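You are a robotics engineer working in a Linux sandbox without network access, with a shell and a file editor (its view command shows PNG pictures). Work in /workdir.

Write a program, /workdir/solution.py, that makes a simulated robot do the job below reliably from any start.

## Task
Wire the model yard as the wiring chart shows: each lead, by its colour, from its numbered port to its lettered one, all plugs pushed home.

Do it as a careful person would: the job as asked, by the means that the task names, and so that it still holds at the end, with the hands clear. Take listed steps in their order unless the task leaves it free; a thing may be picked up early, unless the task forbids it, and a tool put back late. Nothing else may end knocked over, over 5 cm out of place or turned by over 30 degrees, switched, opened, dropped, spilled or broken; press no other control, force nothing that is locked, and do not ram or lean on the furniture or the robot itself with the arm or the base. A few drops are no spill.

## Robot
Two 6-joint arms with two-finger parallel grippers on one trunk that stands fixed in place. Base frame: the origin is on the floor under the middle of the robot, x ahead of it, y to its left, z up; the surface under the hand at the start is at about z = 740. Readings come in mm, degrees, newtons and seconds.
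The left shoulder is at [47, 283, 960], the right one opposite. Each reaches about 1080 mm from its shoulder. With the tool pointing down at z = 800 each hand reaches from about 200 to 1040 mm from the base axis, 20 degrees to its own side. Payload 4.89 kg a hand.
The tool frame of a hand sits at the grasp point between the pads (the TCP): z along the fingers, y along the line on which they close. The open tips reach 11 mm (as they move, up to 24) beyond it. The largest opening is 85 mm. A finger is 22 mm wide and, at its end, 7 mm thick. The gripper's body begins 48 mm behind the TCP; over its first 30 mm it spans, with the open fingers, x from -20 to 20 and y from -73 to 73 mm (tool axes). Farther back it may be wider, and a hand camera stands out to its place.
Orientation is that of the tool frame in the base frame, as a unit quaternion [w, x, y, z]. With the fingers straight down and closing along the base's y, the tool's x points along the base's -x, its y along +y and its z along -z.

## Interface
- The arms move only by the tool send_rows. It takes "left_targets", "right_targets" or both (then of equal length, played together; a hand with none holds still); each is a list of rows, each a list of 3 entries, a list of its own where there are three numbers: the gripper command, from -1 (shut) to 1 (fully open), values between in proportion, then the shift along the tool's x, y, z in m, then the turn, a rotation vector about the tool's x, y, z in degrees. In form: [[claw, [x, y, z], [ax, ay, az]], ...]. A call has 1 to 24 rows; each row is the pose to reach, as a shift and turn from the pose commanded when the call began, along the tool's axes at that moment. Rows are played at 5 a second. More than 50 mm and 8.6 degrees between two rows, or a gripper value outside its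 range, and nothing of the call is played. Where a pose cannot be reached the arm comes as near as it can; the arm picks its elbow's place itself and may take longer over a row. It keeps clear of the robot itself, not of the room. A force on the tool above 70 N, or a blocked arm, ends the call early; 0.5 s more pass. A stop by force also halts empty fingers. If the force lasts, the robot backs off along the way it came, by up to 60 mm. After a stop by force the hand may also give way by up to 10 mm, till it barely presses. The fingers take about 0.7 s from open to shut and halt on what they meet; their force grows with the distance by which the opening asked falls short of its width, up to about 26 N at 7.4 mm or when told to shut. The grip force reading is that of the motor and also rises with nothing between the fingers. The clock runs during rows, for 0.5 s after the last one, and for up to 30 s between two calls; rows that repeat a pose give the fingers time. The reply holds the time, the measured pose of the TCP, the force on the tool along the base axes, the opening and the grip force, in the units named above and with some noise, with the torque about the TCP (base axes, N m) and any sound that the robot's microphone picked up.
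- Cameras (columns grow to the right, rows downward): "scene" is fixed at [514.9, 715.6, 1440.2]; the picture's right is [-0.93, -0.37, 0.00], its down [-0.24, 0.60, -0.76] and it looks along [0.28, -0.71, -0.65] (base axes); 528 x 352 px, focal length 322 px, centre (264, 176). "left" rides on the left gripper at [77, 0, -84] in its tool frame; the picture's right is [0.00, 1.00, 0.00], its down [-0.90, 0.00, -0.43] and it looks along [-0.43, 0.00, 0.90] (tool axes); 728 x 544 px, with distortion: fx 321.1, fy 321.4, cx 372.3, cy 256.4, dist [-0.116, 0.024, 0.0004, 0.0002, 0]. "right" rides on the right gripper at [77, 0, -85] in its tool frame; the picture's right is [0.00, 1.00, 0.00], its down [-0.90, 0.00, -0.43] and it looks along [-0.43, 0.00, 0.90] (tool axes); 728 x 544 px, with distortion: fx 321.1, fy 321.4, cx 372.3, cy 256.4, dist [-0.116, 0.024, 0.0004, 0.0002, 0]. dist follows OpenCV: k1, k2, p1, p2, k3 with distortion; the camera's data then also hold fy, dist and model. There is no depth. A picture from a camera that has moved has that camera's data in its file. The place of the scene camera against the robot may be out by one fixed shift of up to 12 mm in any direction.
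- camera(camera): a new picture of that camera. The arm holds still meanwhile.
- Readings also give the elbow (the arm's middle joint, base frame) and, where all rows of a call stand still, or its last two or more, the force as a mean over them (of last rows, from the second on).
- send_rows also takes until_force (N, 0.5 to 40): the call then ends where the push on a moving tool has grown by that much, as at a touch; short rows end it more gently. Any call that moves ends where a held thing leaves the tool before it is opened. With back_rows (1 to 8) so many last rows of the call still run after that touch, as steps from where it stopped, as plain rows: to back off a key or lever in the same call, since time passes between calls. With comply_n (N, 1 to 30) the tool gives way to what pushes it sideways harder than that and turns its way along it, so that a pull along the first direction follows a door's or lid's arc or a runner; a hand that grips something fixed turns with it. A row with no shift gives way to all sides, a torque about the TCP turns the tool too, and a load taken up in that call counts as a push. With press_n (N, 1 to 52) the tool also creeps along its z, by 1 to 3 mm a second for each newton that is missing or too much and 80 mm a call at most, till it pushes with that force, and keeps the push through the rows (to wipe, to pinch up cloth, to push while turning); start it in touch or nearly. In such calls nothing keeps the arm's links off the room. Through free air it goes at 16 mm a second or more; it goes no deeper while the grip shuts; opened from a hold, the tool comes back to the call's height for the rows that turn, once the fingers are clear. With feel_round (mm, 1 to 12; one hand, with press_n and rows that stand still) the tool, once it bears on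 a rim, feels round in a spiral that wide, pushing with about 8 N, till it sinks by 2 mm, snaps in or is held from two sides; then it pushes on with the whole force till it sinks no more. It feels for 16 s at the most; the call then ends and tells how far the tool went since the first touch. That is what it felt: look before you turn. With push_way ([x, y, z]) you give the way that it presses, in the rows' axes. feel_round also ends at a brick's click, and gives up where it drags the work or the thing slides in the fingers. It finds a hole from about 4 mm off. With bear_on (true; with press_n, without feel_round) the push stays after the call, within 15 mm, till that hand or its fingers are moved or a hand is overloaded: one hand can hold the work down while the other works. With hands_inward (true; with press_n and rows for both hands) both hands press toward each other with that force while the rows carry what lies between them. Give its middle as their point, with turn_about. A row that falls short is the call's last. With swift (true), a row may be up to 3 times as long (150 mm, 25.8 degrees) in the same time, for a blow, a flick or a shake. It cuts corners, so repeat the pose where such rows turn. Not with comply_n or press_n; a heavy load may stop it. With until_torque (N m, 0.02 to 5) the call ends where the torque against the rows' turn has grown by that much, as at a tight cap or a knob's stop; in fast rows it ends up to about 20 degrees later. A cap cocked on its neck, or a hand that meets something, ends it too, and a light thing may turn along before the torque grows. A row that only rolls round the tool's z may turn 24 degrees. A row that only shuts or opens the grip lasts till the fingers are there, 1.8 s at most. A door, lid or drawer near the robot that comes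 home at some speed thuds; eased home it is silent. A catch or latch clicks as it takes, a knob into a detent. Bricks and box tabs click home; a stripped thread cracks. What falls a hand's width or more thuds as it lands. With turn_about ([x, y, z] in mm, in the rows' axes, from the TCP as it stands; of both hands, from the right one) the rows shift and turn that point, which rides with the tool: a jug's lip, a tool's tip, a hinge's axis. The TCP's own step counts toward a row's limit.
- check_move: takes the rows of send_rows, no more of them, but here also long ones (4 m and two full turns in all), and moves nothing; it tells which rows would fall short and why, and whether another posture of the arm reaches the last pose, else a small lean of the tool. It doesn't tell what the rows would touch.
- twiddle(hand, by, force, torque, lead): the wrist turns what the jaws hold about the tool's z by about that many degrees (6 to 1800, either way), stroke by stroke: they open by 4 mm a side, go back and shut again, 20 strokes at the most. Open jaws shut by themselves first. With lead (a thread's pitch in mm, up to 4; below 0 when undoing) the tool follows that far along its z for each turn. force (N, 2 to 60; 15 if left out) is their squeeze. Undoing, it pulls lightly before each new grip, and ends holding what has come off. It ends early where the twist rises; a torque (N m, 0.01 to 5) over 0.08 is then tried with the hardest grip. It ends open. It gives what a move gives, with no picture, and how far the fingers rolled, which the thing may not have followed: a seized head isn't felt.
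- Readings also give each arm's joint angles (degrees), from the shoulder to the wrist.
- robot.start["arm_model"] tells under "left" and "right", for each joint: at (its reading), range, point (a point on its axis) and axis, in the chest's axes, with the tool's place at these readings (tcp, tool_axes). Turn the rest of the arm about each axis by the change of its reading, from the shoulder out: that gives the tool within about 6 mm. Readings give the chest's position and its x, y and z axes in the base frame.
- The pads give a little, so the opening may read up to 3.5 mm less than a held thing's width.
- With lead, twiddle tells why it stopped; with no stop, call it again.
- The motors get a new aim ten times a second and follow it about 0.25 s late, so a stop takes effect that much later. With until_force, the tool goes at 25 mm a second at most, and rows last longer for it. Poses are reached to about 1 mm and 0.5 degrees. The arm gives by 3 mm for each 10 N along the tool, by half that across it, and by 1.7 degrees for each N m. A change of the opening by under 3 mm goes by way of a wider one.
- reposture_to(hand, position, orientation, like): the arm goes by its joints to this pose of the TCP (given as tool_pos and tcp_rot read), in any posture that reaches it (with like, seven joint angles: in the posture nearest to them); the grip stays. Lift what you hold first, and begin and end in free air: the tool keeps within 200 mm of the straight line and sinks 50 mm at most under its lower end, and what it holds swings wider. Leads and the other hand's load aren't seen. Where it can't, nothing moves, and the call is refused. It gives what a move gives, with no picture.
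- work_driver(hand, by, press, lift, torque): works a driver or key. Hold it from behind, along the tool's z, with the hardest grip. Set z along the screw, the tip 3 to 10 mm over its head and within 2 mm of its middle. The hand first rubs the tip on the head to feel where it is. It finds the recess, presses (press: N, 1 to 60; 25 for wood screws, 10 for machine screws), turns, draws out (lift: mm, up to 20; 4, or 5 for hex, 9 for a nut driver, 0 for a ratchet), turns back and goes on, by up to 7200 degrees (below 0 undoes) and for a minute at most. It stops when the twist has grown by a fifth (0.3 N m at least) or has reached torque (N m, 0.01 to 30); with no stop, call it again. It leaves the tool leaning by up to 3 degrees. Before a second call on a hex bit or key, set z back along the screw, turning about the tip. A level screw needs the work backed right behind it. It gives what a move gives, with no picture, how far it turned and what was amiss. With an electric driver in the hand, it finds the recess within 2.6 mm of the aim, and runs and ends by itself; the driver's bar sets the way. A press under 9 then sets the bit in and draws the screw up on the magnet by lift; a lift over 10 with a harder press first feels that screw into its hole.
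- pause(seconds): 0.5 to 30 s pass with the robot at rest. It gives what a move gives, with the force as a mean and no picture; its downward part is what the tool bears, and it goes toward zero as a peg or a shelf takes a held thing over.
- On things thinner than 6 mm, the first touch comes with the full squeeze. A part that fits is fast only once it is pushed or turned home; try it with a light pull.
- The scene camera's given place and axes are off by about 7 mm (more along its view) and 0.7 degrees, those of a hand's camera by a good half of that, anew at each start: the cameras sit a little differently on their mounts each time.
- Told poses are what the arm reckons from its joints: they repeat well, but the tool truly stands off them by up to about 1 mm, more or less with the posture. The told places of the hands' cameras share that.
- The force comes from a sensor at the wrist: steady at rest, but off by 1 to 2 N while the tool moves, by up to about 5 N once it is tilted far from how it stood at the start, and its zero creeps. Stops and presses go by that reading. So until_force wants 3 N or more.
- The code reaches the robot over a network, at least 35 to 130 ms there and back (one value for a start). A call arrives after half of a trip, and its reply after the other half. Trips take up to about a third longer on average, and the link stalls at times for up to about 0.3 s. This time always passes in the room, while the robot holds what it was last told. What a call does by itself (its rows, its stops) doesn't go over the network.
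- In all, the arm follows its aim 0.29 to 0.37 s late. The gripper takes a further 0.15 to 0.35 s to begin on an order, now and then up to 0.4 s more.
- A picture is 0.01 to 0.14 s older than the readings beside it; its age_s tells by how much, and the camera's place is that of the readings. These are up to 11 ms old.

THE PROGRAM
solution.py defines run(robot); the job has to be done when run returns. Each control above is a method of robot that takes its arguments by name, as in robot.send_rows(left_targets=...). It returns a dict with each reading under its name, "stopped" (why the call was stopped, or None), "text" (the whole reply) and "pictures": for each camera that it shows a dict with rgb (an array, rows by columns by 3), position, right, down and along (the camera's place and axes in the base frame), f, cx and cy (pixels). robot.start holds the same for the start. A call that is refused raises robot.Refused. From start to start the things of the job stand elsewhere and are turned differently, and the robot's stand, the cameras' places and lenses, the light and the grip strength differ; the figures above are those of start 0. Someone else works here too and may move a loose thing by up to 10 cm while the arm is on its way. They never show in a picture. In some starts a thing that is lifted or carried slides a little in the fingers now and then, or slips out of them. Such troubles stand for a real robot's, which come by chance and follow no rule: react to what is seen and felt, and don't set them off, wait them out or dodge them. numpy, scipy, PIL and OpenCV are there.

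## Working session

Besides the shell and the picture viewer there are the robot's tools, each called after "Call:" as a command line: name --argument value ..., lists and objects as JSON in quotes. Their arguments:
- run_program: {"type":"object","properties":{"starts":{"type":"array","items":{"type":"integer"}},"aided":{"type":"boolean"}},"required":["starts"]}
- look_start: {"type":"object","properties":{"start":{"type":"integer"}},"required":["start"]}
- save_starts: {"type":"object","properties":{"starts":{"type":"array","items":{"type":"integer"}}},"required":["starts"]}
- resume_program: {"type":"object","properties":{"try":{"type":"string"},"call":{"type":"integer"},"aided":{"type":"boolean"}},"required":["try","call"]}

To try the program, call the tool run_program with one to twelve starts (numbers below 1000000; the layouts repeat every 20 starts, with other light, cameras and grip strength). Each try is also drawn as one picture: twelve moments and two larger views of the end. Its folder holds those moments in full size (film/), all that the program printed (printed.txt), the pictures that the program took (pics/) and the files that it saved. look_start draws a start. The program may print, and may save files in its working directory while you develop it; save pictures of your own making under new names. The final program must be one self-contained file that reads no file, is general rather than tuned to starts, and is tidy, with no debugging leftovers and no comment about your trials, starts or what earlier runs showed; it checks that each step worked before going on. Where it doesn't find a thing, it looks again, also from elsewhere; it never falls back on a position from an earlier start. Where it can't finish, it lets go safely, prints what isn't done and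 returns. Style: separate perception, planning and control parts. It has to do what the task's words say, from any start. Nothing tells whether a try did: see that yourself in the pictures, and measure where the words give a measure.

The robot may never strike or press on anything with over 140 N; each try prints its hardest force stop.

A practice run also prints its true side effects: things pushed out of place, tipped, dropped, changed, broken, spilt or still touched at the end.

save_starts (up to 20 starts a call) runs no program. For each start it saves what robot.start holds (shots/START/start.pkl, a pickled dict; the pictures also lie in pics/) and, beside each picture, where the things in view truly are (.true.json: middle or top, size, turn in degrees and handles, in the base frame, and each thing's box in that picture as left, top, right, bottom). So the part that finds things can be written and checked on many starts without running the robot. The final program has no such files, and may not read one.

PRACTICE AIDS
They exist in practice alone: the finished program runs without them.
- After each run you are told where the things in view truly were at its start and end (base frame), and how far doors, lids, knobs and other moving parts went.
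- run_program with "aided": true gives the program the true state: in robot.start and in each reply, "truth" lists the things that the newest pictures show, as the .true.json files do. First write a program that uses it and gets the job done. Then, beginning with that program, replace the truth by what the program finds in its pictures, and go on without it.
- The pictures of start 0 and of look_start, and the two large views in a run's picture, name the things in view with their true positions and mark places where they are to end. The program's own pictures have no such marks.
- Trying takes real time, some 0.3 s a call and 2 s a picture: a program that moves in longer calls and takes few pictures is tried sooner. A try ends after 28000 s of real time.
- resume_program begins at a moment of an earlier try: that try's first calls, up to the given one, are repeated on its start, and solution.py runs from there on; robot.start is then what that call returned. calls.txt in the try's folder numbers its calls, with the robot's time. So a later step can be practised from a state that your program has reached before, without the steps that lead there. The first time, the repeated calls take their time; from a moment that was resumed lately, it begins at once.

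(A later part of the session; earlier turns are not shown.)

View /workdir/v/a.png

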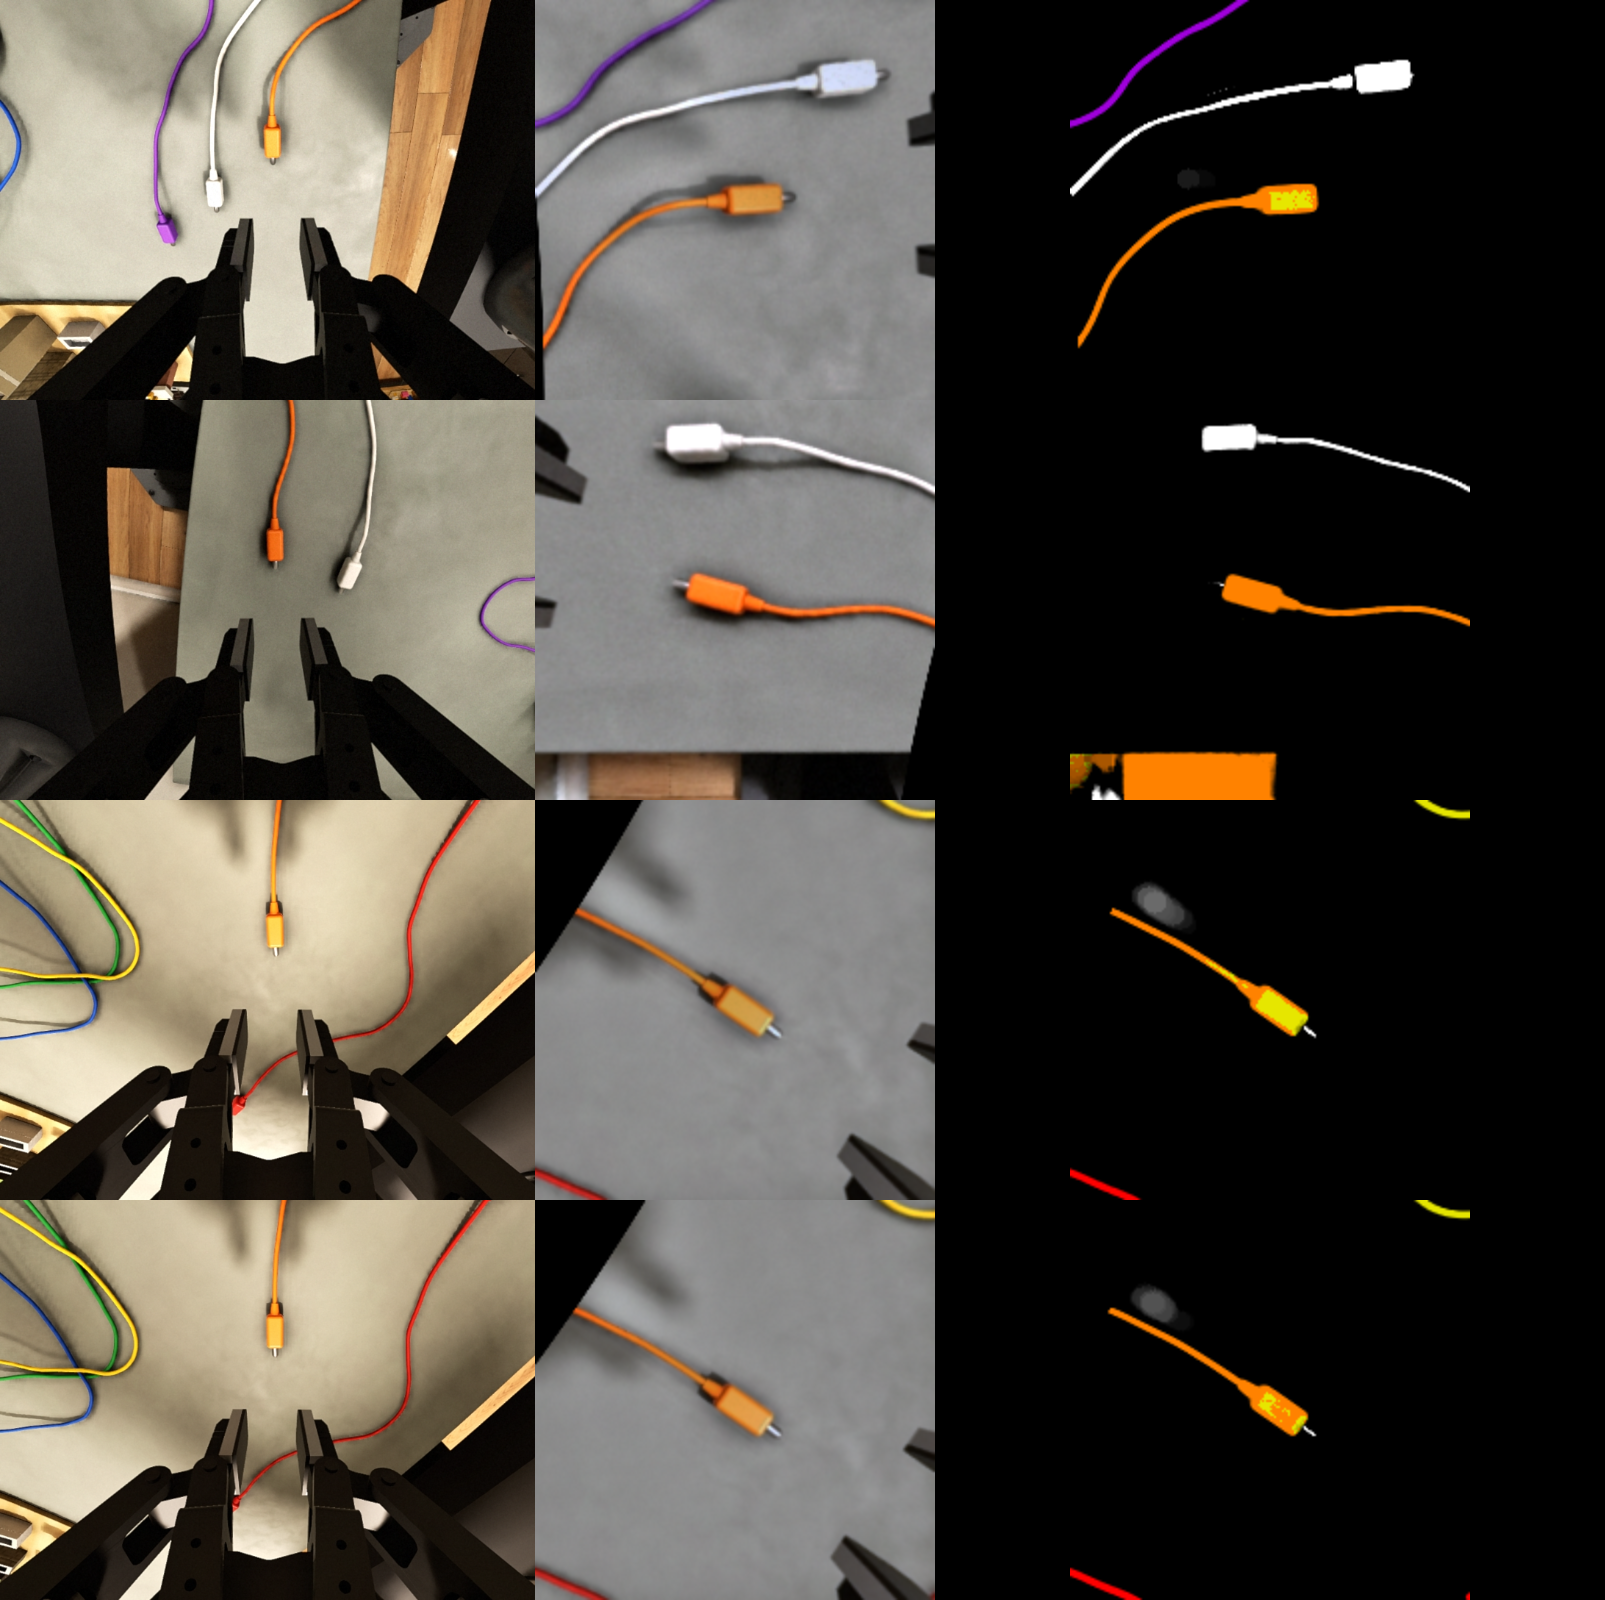

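```bash
cd /workdir && wc -l src/*.py && cat src/a_common.py src/b_camera.py src/d_chart.py
```

```text
   95 src/a_common.py
   47 src/b_camera.py
  119 src/c_ports.py
  104 src/d_chart.py
  196 src/e_leads.py
  440 src/h_plan.py
  118 src/m_control.py
  141 src/n_skills.py
  191 src/p_job.py
 1451 total
"""Wires a model yard as its wall chart shows.

Lengths are in mm and angles in degrees, in the robot's base frame.
The file has four parts: perception, planning, control, and the job that joins them.
"""
from collections import Counter
from contextlib import contextmanager
from dataclasses import dataclass, replace
from functools import cached_property
from itertools import permutations, product

import cv2
import numpy as np
from scipy import ndimage
from scipy.optimize import least_squares, linear_sum_assignment
from scipy.spatial.transform import Rotation

AHEAD, LEFT, UP = np.eye(3)
TABLE_Z = 740.0

# The row of ports: each one's distance to the left of the middle of the control panel.
PORTS = {"A": 300, "B": 260, "C": 220, "D": 180,
         "1": 108, "2": 72, "3": 36, "4": 0, "5": -36, "6": -72, "7": -108,
         "E": -190, "F": -230, "G": -270}
PORT_HEIGHT = 33.0
RING_RADII = (3.2, 7.6)
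BOX_MARGIN = 32.0      # from an outer port to the end of its box
YARD_GAP = 65.0        # from the face of the boxes back to the yard

# The leads. A plug is a square body with a pin in front and a tapering boot behind.
HUES = {"red": (-25, 9), "orange": (9, 33), "yellow": (33, 72),
        "green": (95, 160), "blue": (200, 243), "purple": (243, 300)}
COLOURS = (*HUES, "white")
PLUG_WIDTH = 14.0
PLUG_LENGTH = 28.0
BOOT_LENGTH = 8.0


def unit(v):
    return np.asarray(v, float) / np.linalg.norm(v)


def wrap(angle):
    return (angle + 180.0) % 360.0 - 180.0


def turn(axis, angle):
    return cv2.Rodrigues(np.radians(angle) * axis)[0]


def heading(yaw):
    return np.array([np.cos(np.radians(yaw)), np.sin(np.radians(yaw)), 0.0])


def bearing(vector):
    return np.degrees(np.arctan2(vector[1], vector[0]))


def distance(a, b):
    """The distance between two points as seen from above."""
    return float(np.hypot(a[0] - b[0], a[1] - b[1]))


def first(candidates):
    """The first candidate that isn't None, or None."""
    return next(filter(None, candidates), None)


@dataclass(frozen=True)
class Pose:
    """A hand's pose: fingers down, their tips leaning towards the heading yaw, the camera behind them."""
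    position: np.ndarray
    yaw: float = 0.0
    lean: float = 0.0
    roll: float = 0.0

    @cached_property
    def rotation(self):
        return turn(UP, self.yaw) @ turn(AHEAD, self.roll) @ turn(LEFT, 180 - self.lean)

    @property
    def angles(self):
        return np.array([self.yaw, self.lean, self.roll])

    def shifted(self, step):
        return replace(self, position=self.position + step)

    def at_height(self, z):
        return self.shifted((z - self.position[2]) * UP)

    def towards(self, other, share):
        return Pose(self.position + share * (other.position - self.position),
                    *(self.angles + share * (other.angles - self.angles)))


# ======================================================================================
# Perception
# ======================================================================================

class View:
    """A picture with its camera. mount corrects the told camera pose (shift, rotation vector)."""

    def __init__(self, picture, mount=np.zeros(6)):
        self.picture = picture
        self.rgb = picture["rgb"]
        u, _, vt = np.linalg.svd(np.array([picture[k] for k in ("right", "down", "along")], float).T)
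        told = u @ vt
        self.centre = np.asarray(picture["position"], float) + told @ mount[:3]
        self.axes = told @ Rotation.from_rotvec(mount[3:], degrees=True).as_matrix()
        self.matrix = np.array([[picture["f"], 0, picture["cx"]],
                                [0, picture.get("fy", picture["f"]), picture["cy"]], [0, 0, 1.0]])
        self.dist = np.asarray(picture.get("dist", np.zeros(5)), float)

    def project(self, points):
        q = (np.asarray(points, float) - self.centre) @ self.axes
        depth = np.maximum(q[..., 2], 1e-3)
        x, y = q[..., 0] / depth, q[..., 1] / depth
        r2 = np.minimum(x * x + y * y, 4.0)
        k1, k2, p1, p2, k3 = self.dist
        gain = 1 + r2 * (k1 + r2 * (k2 + r2 * k3))
        u = x * gain + 2 * p1 * x * y + p2 * (r2 + 2 * x * x)
        v = y * gain + p1 * (r2 + 2 * y * y) + 2 * p2 * x * y
        return np.stack([self.matrix[0, 0] * u + self.matrix[0, 2],
                         self.matrix[1, 1] * v + self.matrix[1, 2]], -1)

    def sample(self, image, points):
        """Values of an image that is aligned with the picture at a 2-D array of points."""
        return sample_pixels(image, self.project(points))

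    def grey(self):
        return self.rgb.astype(np.float32).mean(2)


def sample_pixels(image, pixels):
    pixels = np.clip(pixels, -10, 5000).astype(np.float32)
    return cv2.remap(image, pixels, None, cv2.INTER_LINEAR, borderMode=cv2.BORDER_CONSTANT)


def plane_grid(origin, row_axis, rows, column_axis, columns):
    return origin + np.multiply.outer(rows, row_axis)[:, None] + np.multiply.outer(columns, column_axis)[None]


# ---- colours --------------------------------------------------------------------------

def ramp(values, low, high):
    return np.clip((values - low) / (high - low), 0, 1)


def disc(diameter):
    size = int(diameter) | 1
    return cv2.getStructuringElement(cv2.MORPH_ELLIPSE, (size, size))


def balanced(rgb):
    """The picture, its squeezed highlights stretched, divided by the dull colour of its background."""
    image = rgb.astype(np.float32)
    image = cv2.GaussianBlur(image * (1 + 0.2 * ramp(image, 150, 255) ** 2 + 0.15 * ramp(image, 244, 255)), (0, 0), 0.5)
    pixels = image[::4, ::4].reshape(-1, 3)
    dull = pixels[(pixels.min(1) > 0.6 * pixels.max(1)) & (pixels.min(1) > 35)]
    if len(dull) < 100:
        return image / 128
    return image / (np.median(dull / dull.mean(1, keepdims=True), axis=0) * np.median(dull)).astype(np.float32)


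def standing_out(strength, faint, plain):
    """1 where the strength is over half that of the strongest place near by, unless that is faint."""
    peak = cv2.dilate(strength, disc(11))
    return ramp(strength / (peak + 1e-6), 0.3, 0.65) * ramp(peak, faint, plain)


def hue_evidence(image):
    """For each colour but white, how surely each pixel of a balanced image shows it (0 to 1)."""
    hue, saturation, value = cv2.split(cv2.cvtColor(image, cv2.COLOR_RGB2HSV))
    chroma = saturation * value * ramp(saturation, 0.12, 0.22) * (1 - ramp(image.min(2), 0.95, 1.1))
    vivid = standing_out(chroma, 0.14, 0.24)
    return {name: vivid * (np.abs(wrap(hue - (low + high) / 2)) <= (high - low) / 2)
            for name, (low, high) in HUES.items()}


# ---- the chart ------------------------------------------------------------------------

def glyph(ink):
    """The biggest bright mark of a patch at a standard size, as a unit vector."""
    level = ramp(ink, np.median(ink), np.percentile(ink, 98) + 1e-3).astype(np.float32)
    marks, count = ndimage.label(level > 0.45, np.ones((3, 3)))
    if count == 0:
        return np.zeros(24 * 24)
    mark = marks == 1 + np.argmax(np.bincount(marks.ravel())[1:])
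    rows, columns = np.nonzero(mark)
    span = np.linspace(-0.65, 0.65, 24) * (np.ptp(rows) + 1)
    grid = np.meshgrid(span + (columns.min() + columns.max()) / 2, span + (rows.min() + rows.max()) / 2)
    shape = sample_pixels(level * cv2.dilate(mark.astype(np.uint8), disc(5)), np.stack(grid, -1))
    shape = cv2.GaussianBlur(shape, (0, 0), 0.8).ravel()
    return (shape - shape.mean()) / (np.linalg.norm(shape - shape.mean()) + 1e-9)


def port_label(view, row, name):
    """The glyph that is printed over a port."""
    rise, shift = np.arange(38.0, 10.0, -0.4), np.arange(15.0, -15.0, -0.4)
    return glyph(view.sample(view.grey(), plane_grid(row.port(name), UP, rise, row.left, shift)))


def colour_bars(image):
    """The (column, line, width) of each coloured bar in an upright picture of the chart."""
    bars = {}
    for name, evidence in hue_evidence(image).items():
        mask = cv2.morphologyEx((evidence > 0.5).astype(np.uint8), cv2.MORPH_CLOSE, np.ones((1, 151)))
        for x, y, width, height, area in sorted(cv2.connectedComponentsWithStats(mask)[2][1:], key=lambda s: s[4]):
            if width > 60 and 4.5 < width / height < 11 and area > 0.65 * width * height:
                bars[name] = (x + width / 2, y + height / 2, width)
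    return bars


def read_chart(view, row, labels):
    """Each colour's (numbered port, lettered port), or None if the chart can't be read.

    The glyphs beside the chart's bars are matched with the labels over the ports.
    """
    wall = plane_grid(row.point(-200, 0), UP, np.arange(520, 0, -0.6), row.left, np.arange(360, -360, -0.6))
    image = view.sample(balanced(view.rgb), wall)
    bars = colour_bars(image)
    if len(bars) < len(HUES):
        return None
    columns, lines, widths = np.array(list(bars.values())).T
    width, pitch = np.median(widths), np.median(np.diff(np.sort(lines)))
    ink = -image.mean(2)

    def match(places, side, names):
        marks = [glyph(cv2.getRectSubPix(ink, (int(0.25 * width), int(1.1 * pitch)), (x + side * width, y)))
                 for x, y in places]
        likeness = np.array(marks) @ np.array([labels[name] for name in names]).T
        chosen = linear_sum_assignment(-likeness)
        return [names[k] for k in chosen[1]], likeness[chosen].min()

    best_likeness, wiring = 0.7, None
    for line in np.r_[lines + pitch, lines.min() - pitch]:
        if np.abs(lines - line).min() > 0.6 * pitch:
            places = [*zip(columns, lines), (np.median(columns), line)]
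            numbers, number_likeness = match(places, -0.67, [name for name in PORTS if name.isdigit()])
            letters, letter_likeness = match(places, 0.66, [name for name in PORTS if name.isalpha()])
            if min(number_likeness, letter_likeness) > best_likeness:
                best_likeness = min(number_likeness, letter_likeness)
                wiring = dict(zip([*bars, "white"], zip(numbers, letters)))
    return wiring
```

```bash
cd /workdir && cat src/e_leads.py
```

```text
# ---- the leads ------------------------------------------------------------------------

@dataclass
class Plug:
    """A loose plug: the middle of its body and the heading of its pin.

    burial is the share of its lead that lies beyond the first place where another lead crosses over it.
    """
    colour: str
    centre: np.ndarray
    yaw: float
    likeness: float = 1.0
    burial: float = 0.0


def local_mean(image, chosen, sigma):
    """The mean colour of the chosen cells round each cell."""
    layers = np.dstack([image, np.ones_like(image[..., 0])]) * chosen[..., None]
    small = cv2.resize(layers, None, fx=0.25, fy=0.25, interpolation=cv2.INTER_AREA)
    small = cv2.GaussianBlur(small, (0, 0), sigma / 4) + 1e-3
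    return cv2.resize(small[..., :3] / small[..., 3:], chosen.shape[::-1])


def against_table(image, allowed):
    """A balanced image divided by the colour that the bare table has round each cell."""
    bare = allowed & (image.min(2) > 0.7 * image.max(2)) & (image.min(2) > 0.3)
    for sigma in (20, 14, 12):
        relative = image / local_mean(image, bare, sigma)
        bare &= (relative.min(2) > 0.8) & (relative.max(2) < 1.15)
    return relative


def colour_evidence(image):
    evidence = hue_evidence(image)
    grey = image.min(2)
    evidence["white"] = standing_out((grey - 1) * (grey > 0.6 * image.max(2)), 0.17, 0.27)
    return evidence


def lead_pieces(evidence, hidden):
    """The pieces into which whatever lies across a lead cuts it, numbered. Specks and far-off things are left out."""
    blobs, _ = ndimage.label(evidence > 0.5, np.ones((3, 3)))
    lead = (blobs > 0) & (np.bincount(blobs.ravel())[blobs] > 140)
    groups, _ = ndimage.label(cv2.dilate(lead.astype(np.uint8), np.ones((121, 121))))
    lead &= groups == np.bincount(groups[lead], minlength=1).argmax()
    return ndimage.label(lead | hidden, np.ones((3, 3)))[0] * lead


def plug_template():
    ahead, aside = np.abs(np.mgrid[-32:27, -14:15]).astype(float)
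    ahead[:32] *= -1
    half_width = np.interp(ahead, np.array([-BOOT_LENGTH - 1, -BOOT_LENGTH, -1, 0]) - PLUG_LENGTH / 2,
                           [2.5, 3.5, 5, PLUG_WIDTH / 2 + 1])
    shape = (aside <= half_width) & (ahead <= PLUG_LENGTH / 2 + 1)
    return cv2.GaussianBlur(shape.astype(np.float32), (0, 0), 1.0)


class TableMap:
    """The table from above, a cell a mm. Lines run out from the face of the boxes, columns to the left."""

    def __init__(self, views, row, filled=(), outs=(-90, 520), alongs=(-590, 590), height=5.0):
        self.row = row
        self.outs, self.alongs = np.arange(*outs, dtype=float), np.arange(*alongs, dtype=float)
        self.grid = plane_grid(row.point(0, 0, height), -row.inward, self.outs, row.left, self.alongs)
        nearest = np.argmin([np.linalg.norm(self.grid - view.centre, axis=-1) for view in views], axis=0)
        self.image = np.zeros(self.grid.shape, np.float32)
        self.boxes = ((self.outs[:, None] < 6) & (self.alongs > min(PORTS.values()) - BOX_MARGIN)
                      & (self.alongs < max(PORTS.values()) + BOX_MARGIN)) | (self.outs[:, None] < -YARD_GAP)
        for k, view in enumerate(views):
            image = against_table(view.sample(balanced(view.rgb), self.grid), ~self.boxes)
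            self.image[nearest == k] = image[nearest == k]
        self.evidence = colour_evidence(self.image)
        self.scenery = self.boxes | self.bulky_things()
        self.fixtures = self.scenery.copy()
        for port in filled:
            self.fixtures |= (self.outs[:, None] < 42) & (np.abs(self.alongs - PORTS[port]) < 26)
        for evidence in self.evidence.values():
            evidence[self.fixtures] = 0

    @classmethod
    def round_point(cls, view, row, filled, point, reach=100):
        out, along = row.out(point), row.along(point)
        return cls([view], row, filled, (out - reach, out + reach), (along - reach, along + reach))

    def bulky_things(self):
        """Where coloured things stand that are far too big for a lead or a pair of plugs."""
        vivid = (sum(self.evidence[colour] for colour in HUES) > 0.15) & ~self.boxes
        wide = cv2.morphologyEx(vivid.astype(np.uint8), cv2.MORPH_OPEN, disc(31))
        bulky = np.zeros(vivid.shape, np.uint8)
        for outline in cv2.findContours(cv2.dilate(wide, disc(81)), cv2.RETR_EXTERNAL, cv2.CHAIN_APPROX_SIMPLE)[0]:
            if cv2.contourArea(outline) > 14000:
                cv2.fillConvexPoly(bulky, cv2.convexHull(outline), 1)
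        return cv2.erode(bulky, disc(69)) > 0

    def clutter(self, colour):
        """Where anything is but the lead of this colour."""
        return np.max([self.fixtures] + [self.evidence[other] for other in COLOURS if other != colour], axis=0)

    @cached_property
    def pieces(self):
        hidden = ndimage.binary_dilation(self.scenery | (self.image.max(2) == 0), iterations=6, border_value=1)
        return {colour: lead_pieces(evidence, hidden) for colour, evidence in self.evidence.items()}

    def points(self, colour):
        """A sample of the places that a lead covers."""
        return self.grid[::4, ::4][self.pieces[colour][::4, ::4] > 0]

    @cached_property
    def covering(self):
        """For each lead, the others that lie across it: they touch more than one of its pieces."""
        near = {colour: cv2.dilate((pieces > 0).astype(np.uint8), disc(13)) > 0
                for colour, pieces in self.pieces.items()}
        return {colour: [other for other in COLOURS if other != colour and len(set(pieces[near[other]]) - {0}) > 1]
                for colour, pieces in self.pieces.items()}

    def burial(self, plug):
        pieces = self.pieces[plug.colour]
        column, line = np.round(self.cell(plug.centre)).astype(int)
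        own = pieces[max(line - 5, 0):line + 6, max(column - 5, 0):column + 6].max(initial=0)
        return float(np.mean(pieces[pieces > 0] != own)) if self.covering[plug.colour] else 0.0

    def cord(self, colour):
        """Points on the middle of a cord, each with the cord's heading there."""
        mask = self.pieces[colour] > 0
        depth = cv2.GaussianBlur(cv2.distanceTransform(mask.astype(np.uint8), cv2.DIST_L2, 5), (0, 0), 1.0)
        padded, found, taken = np.pad(mask, 14), [], np.zeros(mask.shape, np.uint8)
        for i, j in np.argwhere(mask & (depth > 0.85 * cv2.dilate(depth, disc(5))) & (depth < 5.5)):
            if not taken[i, j]:
                cv2.circle(taken, (int(j), int(i)), 4, 1, -1)
                strands, _ = ndimage.label(padded[i:i + 29, j:j + 29] * disc(29), np.ones((3, 3)))
                near = self.grid[tuple((np.argwhere(strands == strands[14, 14]) + (i - 14, j - 14)).T)]
                spreads, axes = np.linalg.eigh(np.cov(near[:, :2].T))
                offset = near.mean(0) - self.grid[i, j]
                if spreads[1] > 6 * spreads[0] and np.linalg.norm(offset) < 3.5:
                    across = np.r_[axes[:, 0], 0]
                    point = self.grid[i, j] + (offset @ across) * across
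                    found.append((np.r_[point[:2], self.row.table], bearing(axes[:, 1])))
        return found

    def twin_plugs(self, colour):
        """The plugs of a folded lead, taken as one, if they lie so close that they show as a lump; else None."""
        mask = cv2.morphologyEx((self.pieces[colour] > 0).astype(np.uint8), cv2.MORPH_CLOSE, disc(9))
        depth = cv2.distanceTransform(mask, cv2.DIST_L2, 5)
        centre = self.grid[depth >= depth.max() - 1].mean(0)
        cords = [point for point in self.points(colour) if 30 < distance(point, centre) < 60]
        if depth.max() < PLUG_WIDTH - 1.5 or not cords:
            return None
        return Plug(colour, centre, bearing(centre - np.mean(cords, 0)))

    def room(self, obstacles):
        """A function that tells how far points are from the nearest obstacle."""
        gaps = cv2.distanceTransform((~obstacles).astype(np.uint8), cv2.DIST_L2, 5)
        return lambda points: sample_pixels(gaps, self.cell(np.asarray(points))[None])[0]

    def cell(self, points):
        """The (column, line) of points."""
        return np.stack([self.row.along(points) - self.alongs[0], self.row.out(points) - self.outs[0]], -1)

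    def patch(self, layer, centre, yaw, ahead, aside):
        """A layer's values at so many mm ahead of and beside a point, as seen along a heading."""
        points = plane_grid(centre, heading(yaw), np.asarray(ahead), heading(yaw + 90), np.asarray(aside))
        return sample_pixels(layer.astype(np.float32, copy=False), self.cell(points))

    def holds(self, port, colour):
        """Whether a plug of this colour stands in a port; for a map at the height of the ports."""
        ahead, aside = np.arange(-26, -8), np.arange(-4, 5)
        return self.patch(self.evidence[colour], self.row.port(port), self.row.yaw, ahead, aside).mean() > 0.4

    def fit_plug(self, colour, guess, yaws, reach):
        template, best = plug_template(), None
        ahead, aside = np.arange(-32 - reach, 27 + reach), np.arange(-14 - reach, 15 + reach)
        for yaw in yaws:
            patch = self.patch(self.evidence[colour], guess, yaw, ahead, aside)
            _, likeness, _, (j, i) = cv2.minMaxLoc(cv2.matchTemplate(patch, template, cv2.TM_CCOEFF_NORMED))
            if best is None or likeness > best.likeness:
                centre = guess + (i - reach) * heading(yaw) + (j - reach) * heading(yaw + 90)
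                best = Plug(colour, centre, wrap(yaw), likeness)
        return best

    def plugs(self, colour):
        """The plugs of a colour that show, the surest first."""
        mass = cv2.GaussianBlur(self.evidence[colour], (0, 0), 5.0)
        peaks = np.argwhere((mass == cv2.dilate(mass, disc(13))) & (mass > 0.5))
        found = []
        for i, j in sorted(peaks, key=lambda p: -mass[tuple(p)])[:8]:
            rough = self.fit_plug(colour, self.grid[i, j], np.arange(0, 360, 10), 9)
            found.append(self.fit_plug(colour, rough.centre, rough.yaw + np.arange(-8, 9, 2), 2))
        plugs = []
        for plug in sorted(found, key=lambda p: -p.likeness):
            if plug.likeness > 0.72 and all(np.linalg.norm(plug.centre - p.centre) > PLUG_WIDTH for p in plugs):
                plug.centre[2] = self.row.table + PLUG_WIDTH / 2
                plug.burial = self.burial(plug)
                plugs.append(plug)
        return plugs
```

```bash
cd /workdir && cat src/c_ports.py src/p_job.py
```

```text
# ---- the ports ------------------------------------------------------------------------

@dataclass
class Row:
    """The common face of the three boxes: origin at the middle port, yaw the way in."""
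    origin: np.ndarray
    yaw: float

    @property
    def inward(self):
        return heading(self.yaw)

    @property
    def left(self):
        return heading(self.yaw + 90)

    @property
    def table(self):
        return self.origin[2] - PORT_HEIGHT

    def point(self, out, along, height=0.0):
        """The point so far out from the face, to the left of the middle and above the table."""
        return self.origin - out * self.inward + along * self.left + (height - PORT_HEIGHT) * UP

    def port(self, name):
        return self.point(0, PORTS[name], PORT_HEIGHT)

    def out(self, points):
        return (self.origin - points) @ self.inward

    def along(self, points):
        return (points - self.origin) @ self.left


def ring_evidence(view, xs, ys):
    """How much each place at the height of the ports looks like a light ring round a hole."""
    image = np.log(cv2.GaussianBlur(view.grey(), (0, 0), 0.5) + 20)
    grid = plane_grid((TABLE_Z + PORT_HEIGHT) * UP, heading(0), xs, heading(90), ys)
    middle = view.project(grid)
    sideways, upward = view.project(grid + heading(90)) - middle, view.project(grid + UP) - middle

    def circle(radius):
        return np.array([sample_pixels(image, middle + radius * (np.cos(a) * sideways + np.sin(a) * upward))
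                         for a in np.arange(10) * np.pi / 5])

    ring = circle(np.mean(RING_RADII))
    contrast = np.minimum((ring - circle(RING_RADII[1] + 2.5)).min(0),
                          2 * (ring.min(0) - sample_pixels(image, middle)))
    return np.clip(contrast / 0.25, 0, 1)


def find_row(views):
    """The rough place of the row of ports, or None if too few rings are seen."""
    xs, ys = np.arange(560.0, 1060.0), np.arange(-560.0, 580.0)
    evidence = np.max([ring_evidence(view, xs, ys) for view in views], axis=0)
    evidence = cv2.GaussianBlur(cv2.dilate(evidence, np.ones((15, 15))), (0, 0), 2.5)
    best_score, best = 0.0, None
    for yaw in np.arange(-15, 15.1, 0.75):
        total = sum(ndimage.shift(evidence, -np.round(offset * heading(yaw + 90)[:2]), order=0)
                    for offset in PORTS.values())
        i, j = np.unravel_index(total.argmax(), total.shape)
        if total[i, j] > best_score:
            best_score, best = total[i, j], Row(np.array([xs[i], ys[j], TABLE_Z + PORT_HEIGHT]), yaw)
    return best if best_score > len(PORTS) / 2 else None


def ring_pixel(view, row, guess, reach, likeness=0.85):
    """The pixel of the middle of the ring within reach of the guess; None if it isn't seen whole."""
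    step, half = 0.4, RING_RADII[1] + 3
    count = int(half / step)
    radius = np.hypot(*np.mgrid[-count:count + 1, -count:count + 1]) * step
    template = ((radius > RING_RADII[0]) & (radius < RING_RADII[1])).astype(np.float32)
    template = cv2.GaussianBlur(template, (0, 0), 0.6 / step)
    span = np.arange(-count - int(reach / step), count + int(reach / step) + 1) * step
    patch = view.sample(view.grey(), plane_grid(guess, UP, span, row.left, span))
    score = cv2.matchTemplate(patch, template, cv2.TM_CCOEFF_NORMED)
    i, j = np.unravel_index(score.argmax(), score.shape)
    if score[i, j] < likeness or not (0 < i < len(score) - 1 and 0 < j < len(score) - 1):
        return None

    def peak(a, b, c):
        return 0.5 * (a - c) / (a - 2 * b + c)

    rise = span[i + count] + step * peak(*score[i - 1:i + 2, j])
    shift = span[j + count] + step * peak(*score[i, j - 1:j + 2])
    return view.project(guess + rise * UP + shift * row.left)


def calibrate(pictures, row):
    """Fits a hand camera's mount and the row to the rings in pictures from several sides.

    Returns the mount, the row and the misfit in pixels.
    """
    start = np.r_[np.zeros(6), row.origin, row.yaw]
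    spread = np.r_[[5.0] * 3, [1.0] * 3, [30.0] * 3, 10.0]
    values, misfit = start, np.inf
    for reach, likeness in ((17, 0.75), (9, 0.8), (3, 0.88)):
        row = Row(values[6:9], values[9])
        seen = []
        for picture in pictures:
            view = View(picture, values[:6])
            found = {name: ring_pixel(view, row, row.port(name), reach, likeness) for name in PORTS
                     if unit(row.port(name) - view.centre) @ row.inward > 0.45}
            found = {name: pixel for name, pixel in found.items() if pixel is not None}
            if found:
                seen.append((picture, list(found), np.array(list(found.values()))))
        if not seen:
            return values[:6], row, np.inf

        def errors(v):
            fitted = Row(v[6:9], v[9])
            return np.concatenate([(View(picture, v[:6]).project([fitted.port(n) for n in names]) - pixels).ravel()
                                   for picture, names, pixels in seen])

        values = least_squares(lambda v: np.r_[errors(v) / 0.4, (v - start) / spread], values, loss="soft_l1").x
        misfit = 1.48 * np.median(np.abs(errors(values))) if len(seen) >= 5 else np.inf
    return values[:6], Row(values[6:9], values[9]), misfit


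# ======================================================================================
# The job
# ======================================================================================

# Views of the ports that calibrate the left hand's camera; the right hand takes their mirror images.
# Each is (place along the row, distance, yaw, lean, roll). The last one faces the labels.
CALIBRATION_VIEWS = ((130, 300, 0, 15, 0), (130, 250, -40, 28, 0), (160, 230, 0, 30, 20),
                     (150, 250, 35, 28, 0), (100, 230, 0, 30, -20), (60, 250, 0, 42, 0))
CAMERA_PLACE, CAMERA_SIGHT = np.array([77.0, 0.0, -84.0]), unit([-0.35, 0.0, 0.94])

# How far a viewpoint is moved (ahead, to the hand's own side, up) each time that a look has to be repeated.
SIDESTEPS = np.array([(0, 0, 0), (30, -45, 10), (-35, 45, 25), (-20, -20, 45)], float)


class Job:
    MOST_STEPS = 60

    def __init__(self, robot):
        self.hands = {side: Hand(robot, side) for side in ("left", "right")}
        self.row = None
        self.wiring = None
        self.memory = Memory()

    # -- looking

    def survey(self, sidestep):
        """Finds the ports, calibrates both cameras on them and reads the chart."""
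        for hand in self.hands.values():
            hand.move(Pose(np.array([500.0, hand.sign * 240, 1000]) + hand.mirrored(sidestep), 0, 15), rest=1)
        self.row = find_row([hand.look() for hand in self.hands.values()])
        if self.row is None:
            raise Setback("the ports can't be found")
        left, right = self.hands.values()
        left.row = right.row = self.row
        right.go_home(400)
        labels = self.calibrate_camera(left, sidestep)
        left.go_home(400)
        labels.update(self.calibrate_camera(right, sidestep))
        self.row = Row((left.row.origin + right.row.origin) / 2, (left.row.yaw + right.row.yaw) / 2)
        right.move(Pose(self.row.point(130, -30, 280) + right.mirrored(sidestep), self.row.yaw, 80), rest=1)
        self.wiring = read_chart(right.look(), right.row, labels)
        right.go_home()
        if self.wiring is None:
            raise Setback("the chart can't be read")

    def calibrate_camera(self, hand, sidestep):
        """Returns the labels of the ports on the hand's own side."""
        pictures = []
        for along, reach, yaw, lean, roll in CALIBRATION_VIEWS:
            pose = Pose(self.row.point(0, hand.sign * along, 30) + hand.mirrored(sidestep) / 2,
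                        self.row.yaw + hand.sign * yaw, lean, hand.sign * roll)
            hand.move(pose.shifted(-pose.rotation @ (CAMERA_PLACE + reach * CAMERA_SIGHT)), rest=2)
            pictures.append(hand.look().picture)
        mount, row, misfit = calibrate(pictures, self.row)
        if misfit > 0.9:
            raise Setback(f"the {hand.side} camera doesn't see the ports well")
        hand.mount, hand.row = mount, row
        return {name: port_label(View(pictures[-1], mount), row, name)
                for name, along in PORTS.items() if hand.sign * along >= 0}

    def overview(self, sidestep):
        self.withdraw(sidestep)
        return TableMap([hand.look() for hand in self.hands.values()], self.row, self.memory.filled)

    def inspect(self):
        """Looks at the ports from close by and forgets the plugs that are no longer in them."""
        self.withdraw()
        for hand in self.hands.values():
            doubtful = {port: colour for port, colour in self.memory.filled.items()
                        if hand.sign * (PORTS[port] + 1) > 0}
            for sidestep in SIDESTEPS[:3]:
                if doubtful:
                    table = hand.look_at_ports(sidestep)
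                    doubtful = {port: colour for port, colour in doubtful.items() if not table.holds(port, colour)}
            for port, colour in doubtful.items():
                print(f"the {colour} plug has come out of port {port}")
                del self.memory.filled[port]
            hand.sounds.clear()
            hand.go_home()

    # -- working

    def withdraw(self, sidestep=SIDESTEPS[0]):
        """Sends the hands home, first the one that has gone farthest to the other's side."""
        for hand in sorted(self.hands.values(), key=lambda hand: hand.sign * self.row.along(hand.position)):
            hand.go_home(sidestep=sidestep)

    def make_room(self, side, poses):
        """Takes the other hand out of the way of one that is to go through these poses."""
        other = self.hands["right" if side == "left" else "left"]
        farthest = max((other.sign * self.row.along(pose.position) for pose in poses), default=-np.inf)
        if farthest > -70:
            other.go_home(min(farthest + 360, 480 if other.side == "right" else 620))

    def carry_out(self, step):
        hand, memory = self.hands[step.side], self.memory
        try:
            self.make_room(step.side, step.stations)
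            if step.source:
                hand.unplug(step.source)
                del memory.filled[step.source]
            elif step.plug:
                hand.pick_plug(step.plug, step.grip, memory.filled)
            else:
                hand.pick_cord(step.colour, step.grip, memory.filled)
            hand.carry(step)
            if step.port:
                hand.push_home(step.port)
                memory.filled[step.port] = step.colour
                memory.moves[step.colour] = 0
                memory.landings[step.colour].append(step.lay[0].position)
            else:
                hand.set_down()
                memory.moves[step.colour] += 1
            hand.let_go()
        except Setback as setback:
            print(setback)
            memory.failures.append((step.colour, step.grip.position))
            if step.port not in memory.filled:
                hand.back_out(step)

    def press_all(self):
        """Presses each plug once more, since a tug at its lead may have loosened it unheard and unseen."""
        for side, hand in self.hands.items():
            ports = [port for port in PORTS if side == max(
                self.hands, key=lambda name: self.hands[name].workspace.slack(seat_grip(self.row, port)))]
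            self.make_room(side, [seat_grip(self.row, port) for port in ports])
            for port in ports:
                try:
                    if not hand.press_again(port):
                        print(f"port {port} is empty")
                        del self.memory.filled[port]
                except Setback as setback:
                    print(setback)
                    hand.let_go()
            hand.go_home()

    def undone(self):
        return [f"{colour} in port {port}" for colour, ports in self.wiring.items()
                for port in ports if port not in self.memory.filled]

    def heard_pop(self):
        """Whether a plug was heard to leave its port since the last inspection."""
        return any("pop" in hand.sounds for hand in self.hands.values())

    def wire(self):
        """Works step by step, choosing each from a fresh look, until an inspection finds every plug home."""
        workspaces = {side: hand.workspace for side, hand in self.hands.items()}
        misses = 0
        for _ in range(self.MOST_STEPS):
            with reported():
                if not self.undone() or self.heard_pop():
                    self.inspect()
                if not self.undone():
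                    self.press_all()
                if self.heard_pop():
                    continue
                if not self.undone() or misses == 2 * len(SIDESTEPS):
                    return
                table = self.overview(SIDESTEPS[misses % len(SIDESTEPS)])
                step = Planner(table, self.wiring, workspaces, self.memory).next_step()
                if step:
                    misses = 0
                    self.carry_out(step)
                else:
                    misses += 1
                    self.memory.failures.clear()


@contextmanager
def reported():
    """Prints a setback and goes on."""
    try:
        yield
    except Setback as setback:
        print(setback)


def run(robot):
    job = Job(robot)
    for sidestep in SIDESTEPS:
        if job.wiring is None:
            with reported():
                job.survey(sidestep)
    if job.wiring is None:
        print("not done: no lead is wired")
        return
    job.wire()
    with reported():
        job.withdraw()
    print("not done: " + ", ".join(job.undone()) if job.undone() else "all leads are wired")
```

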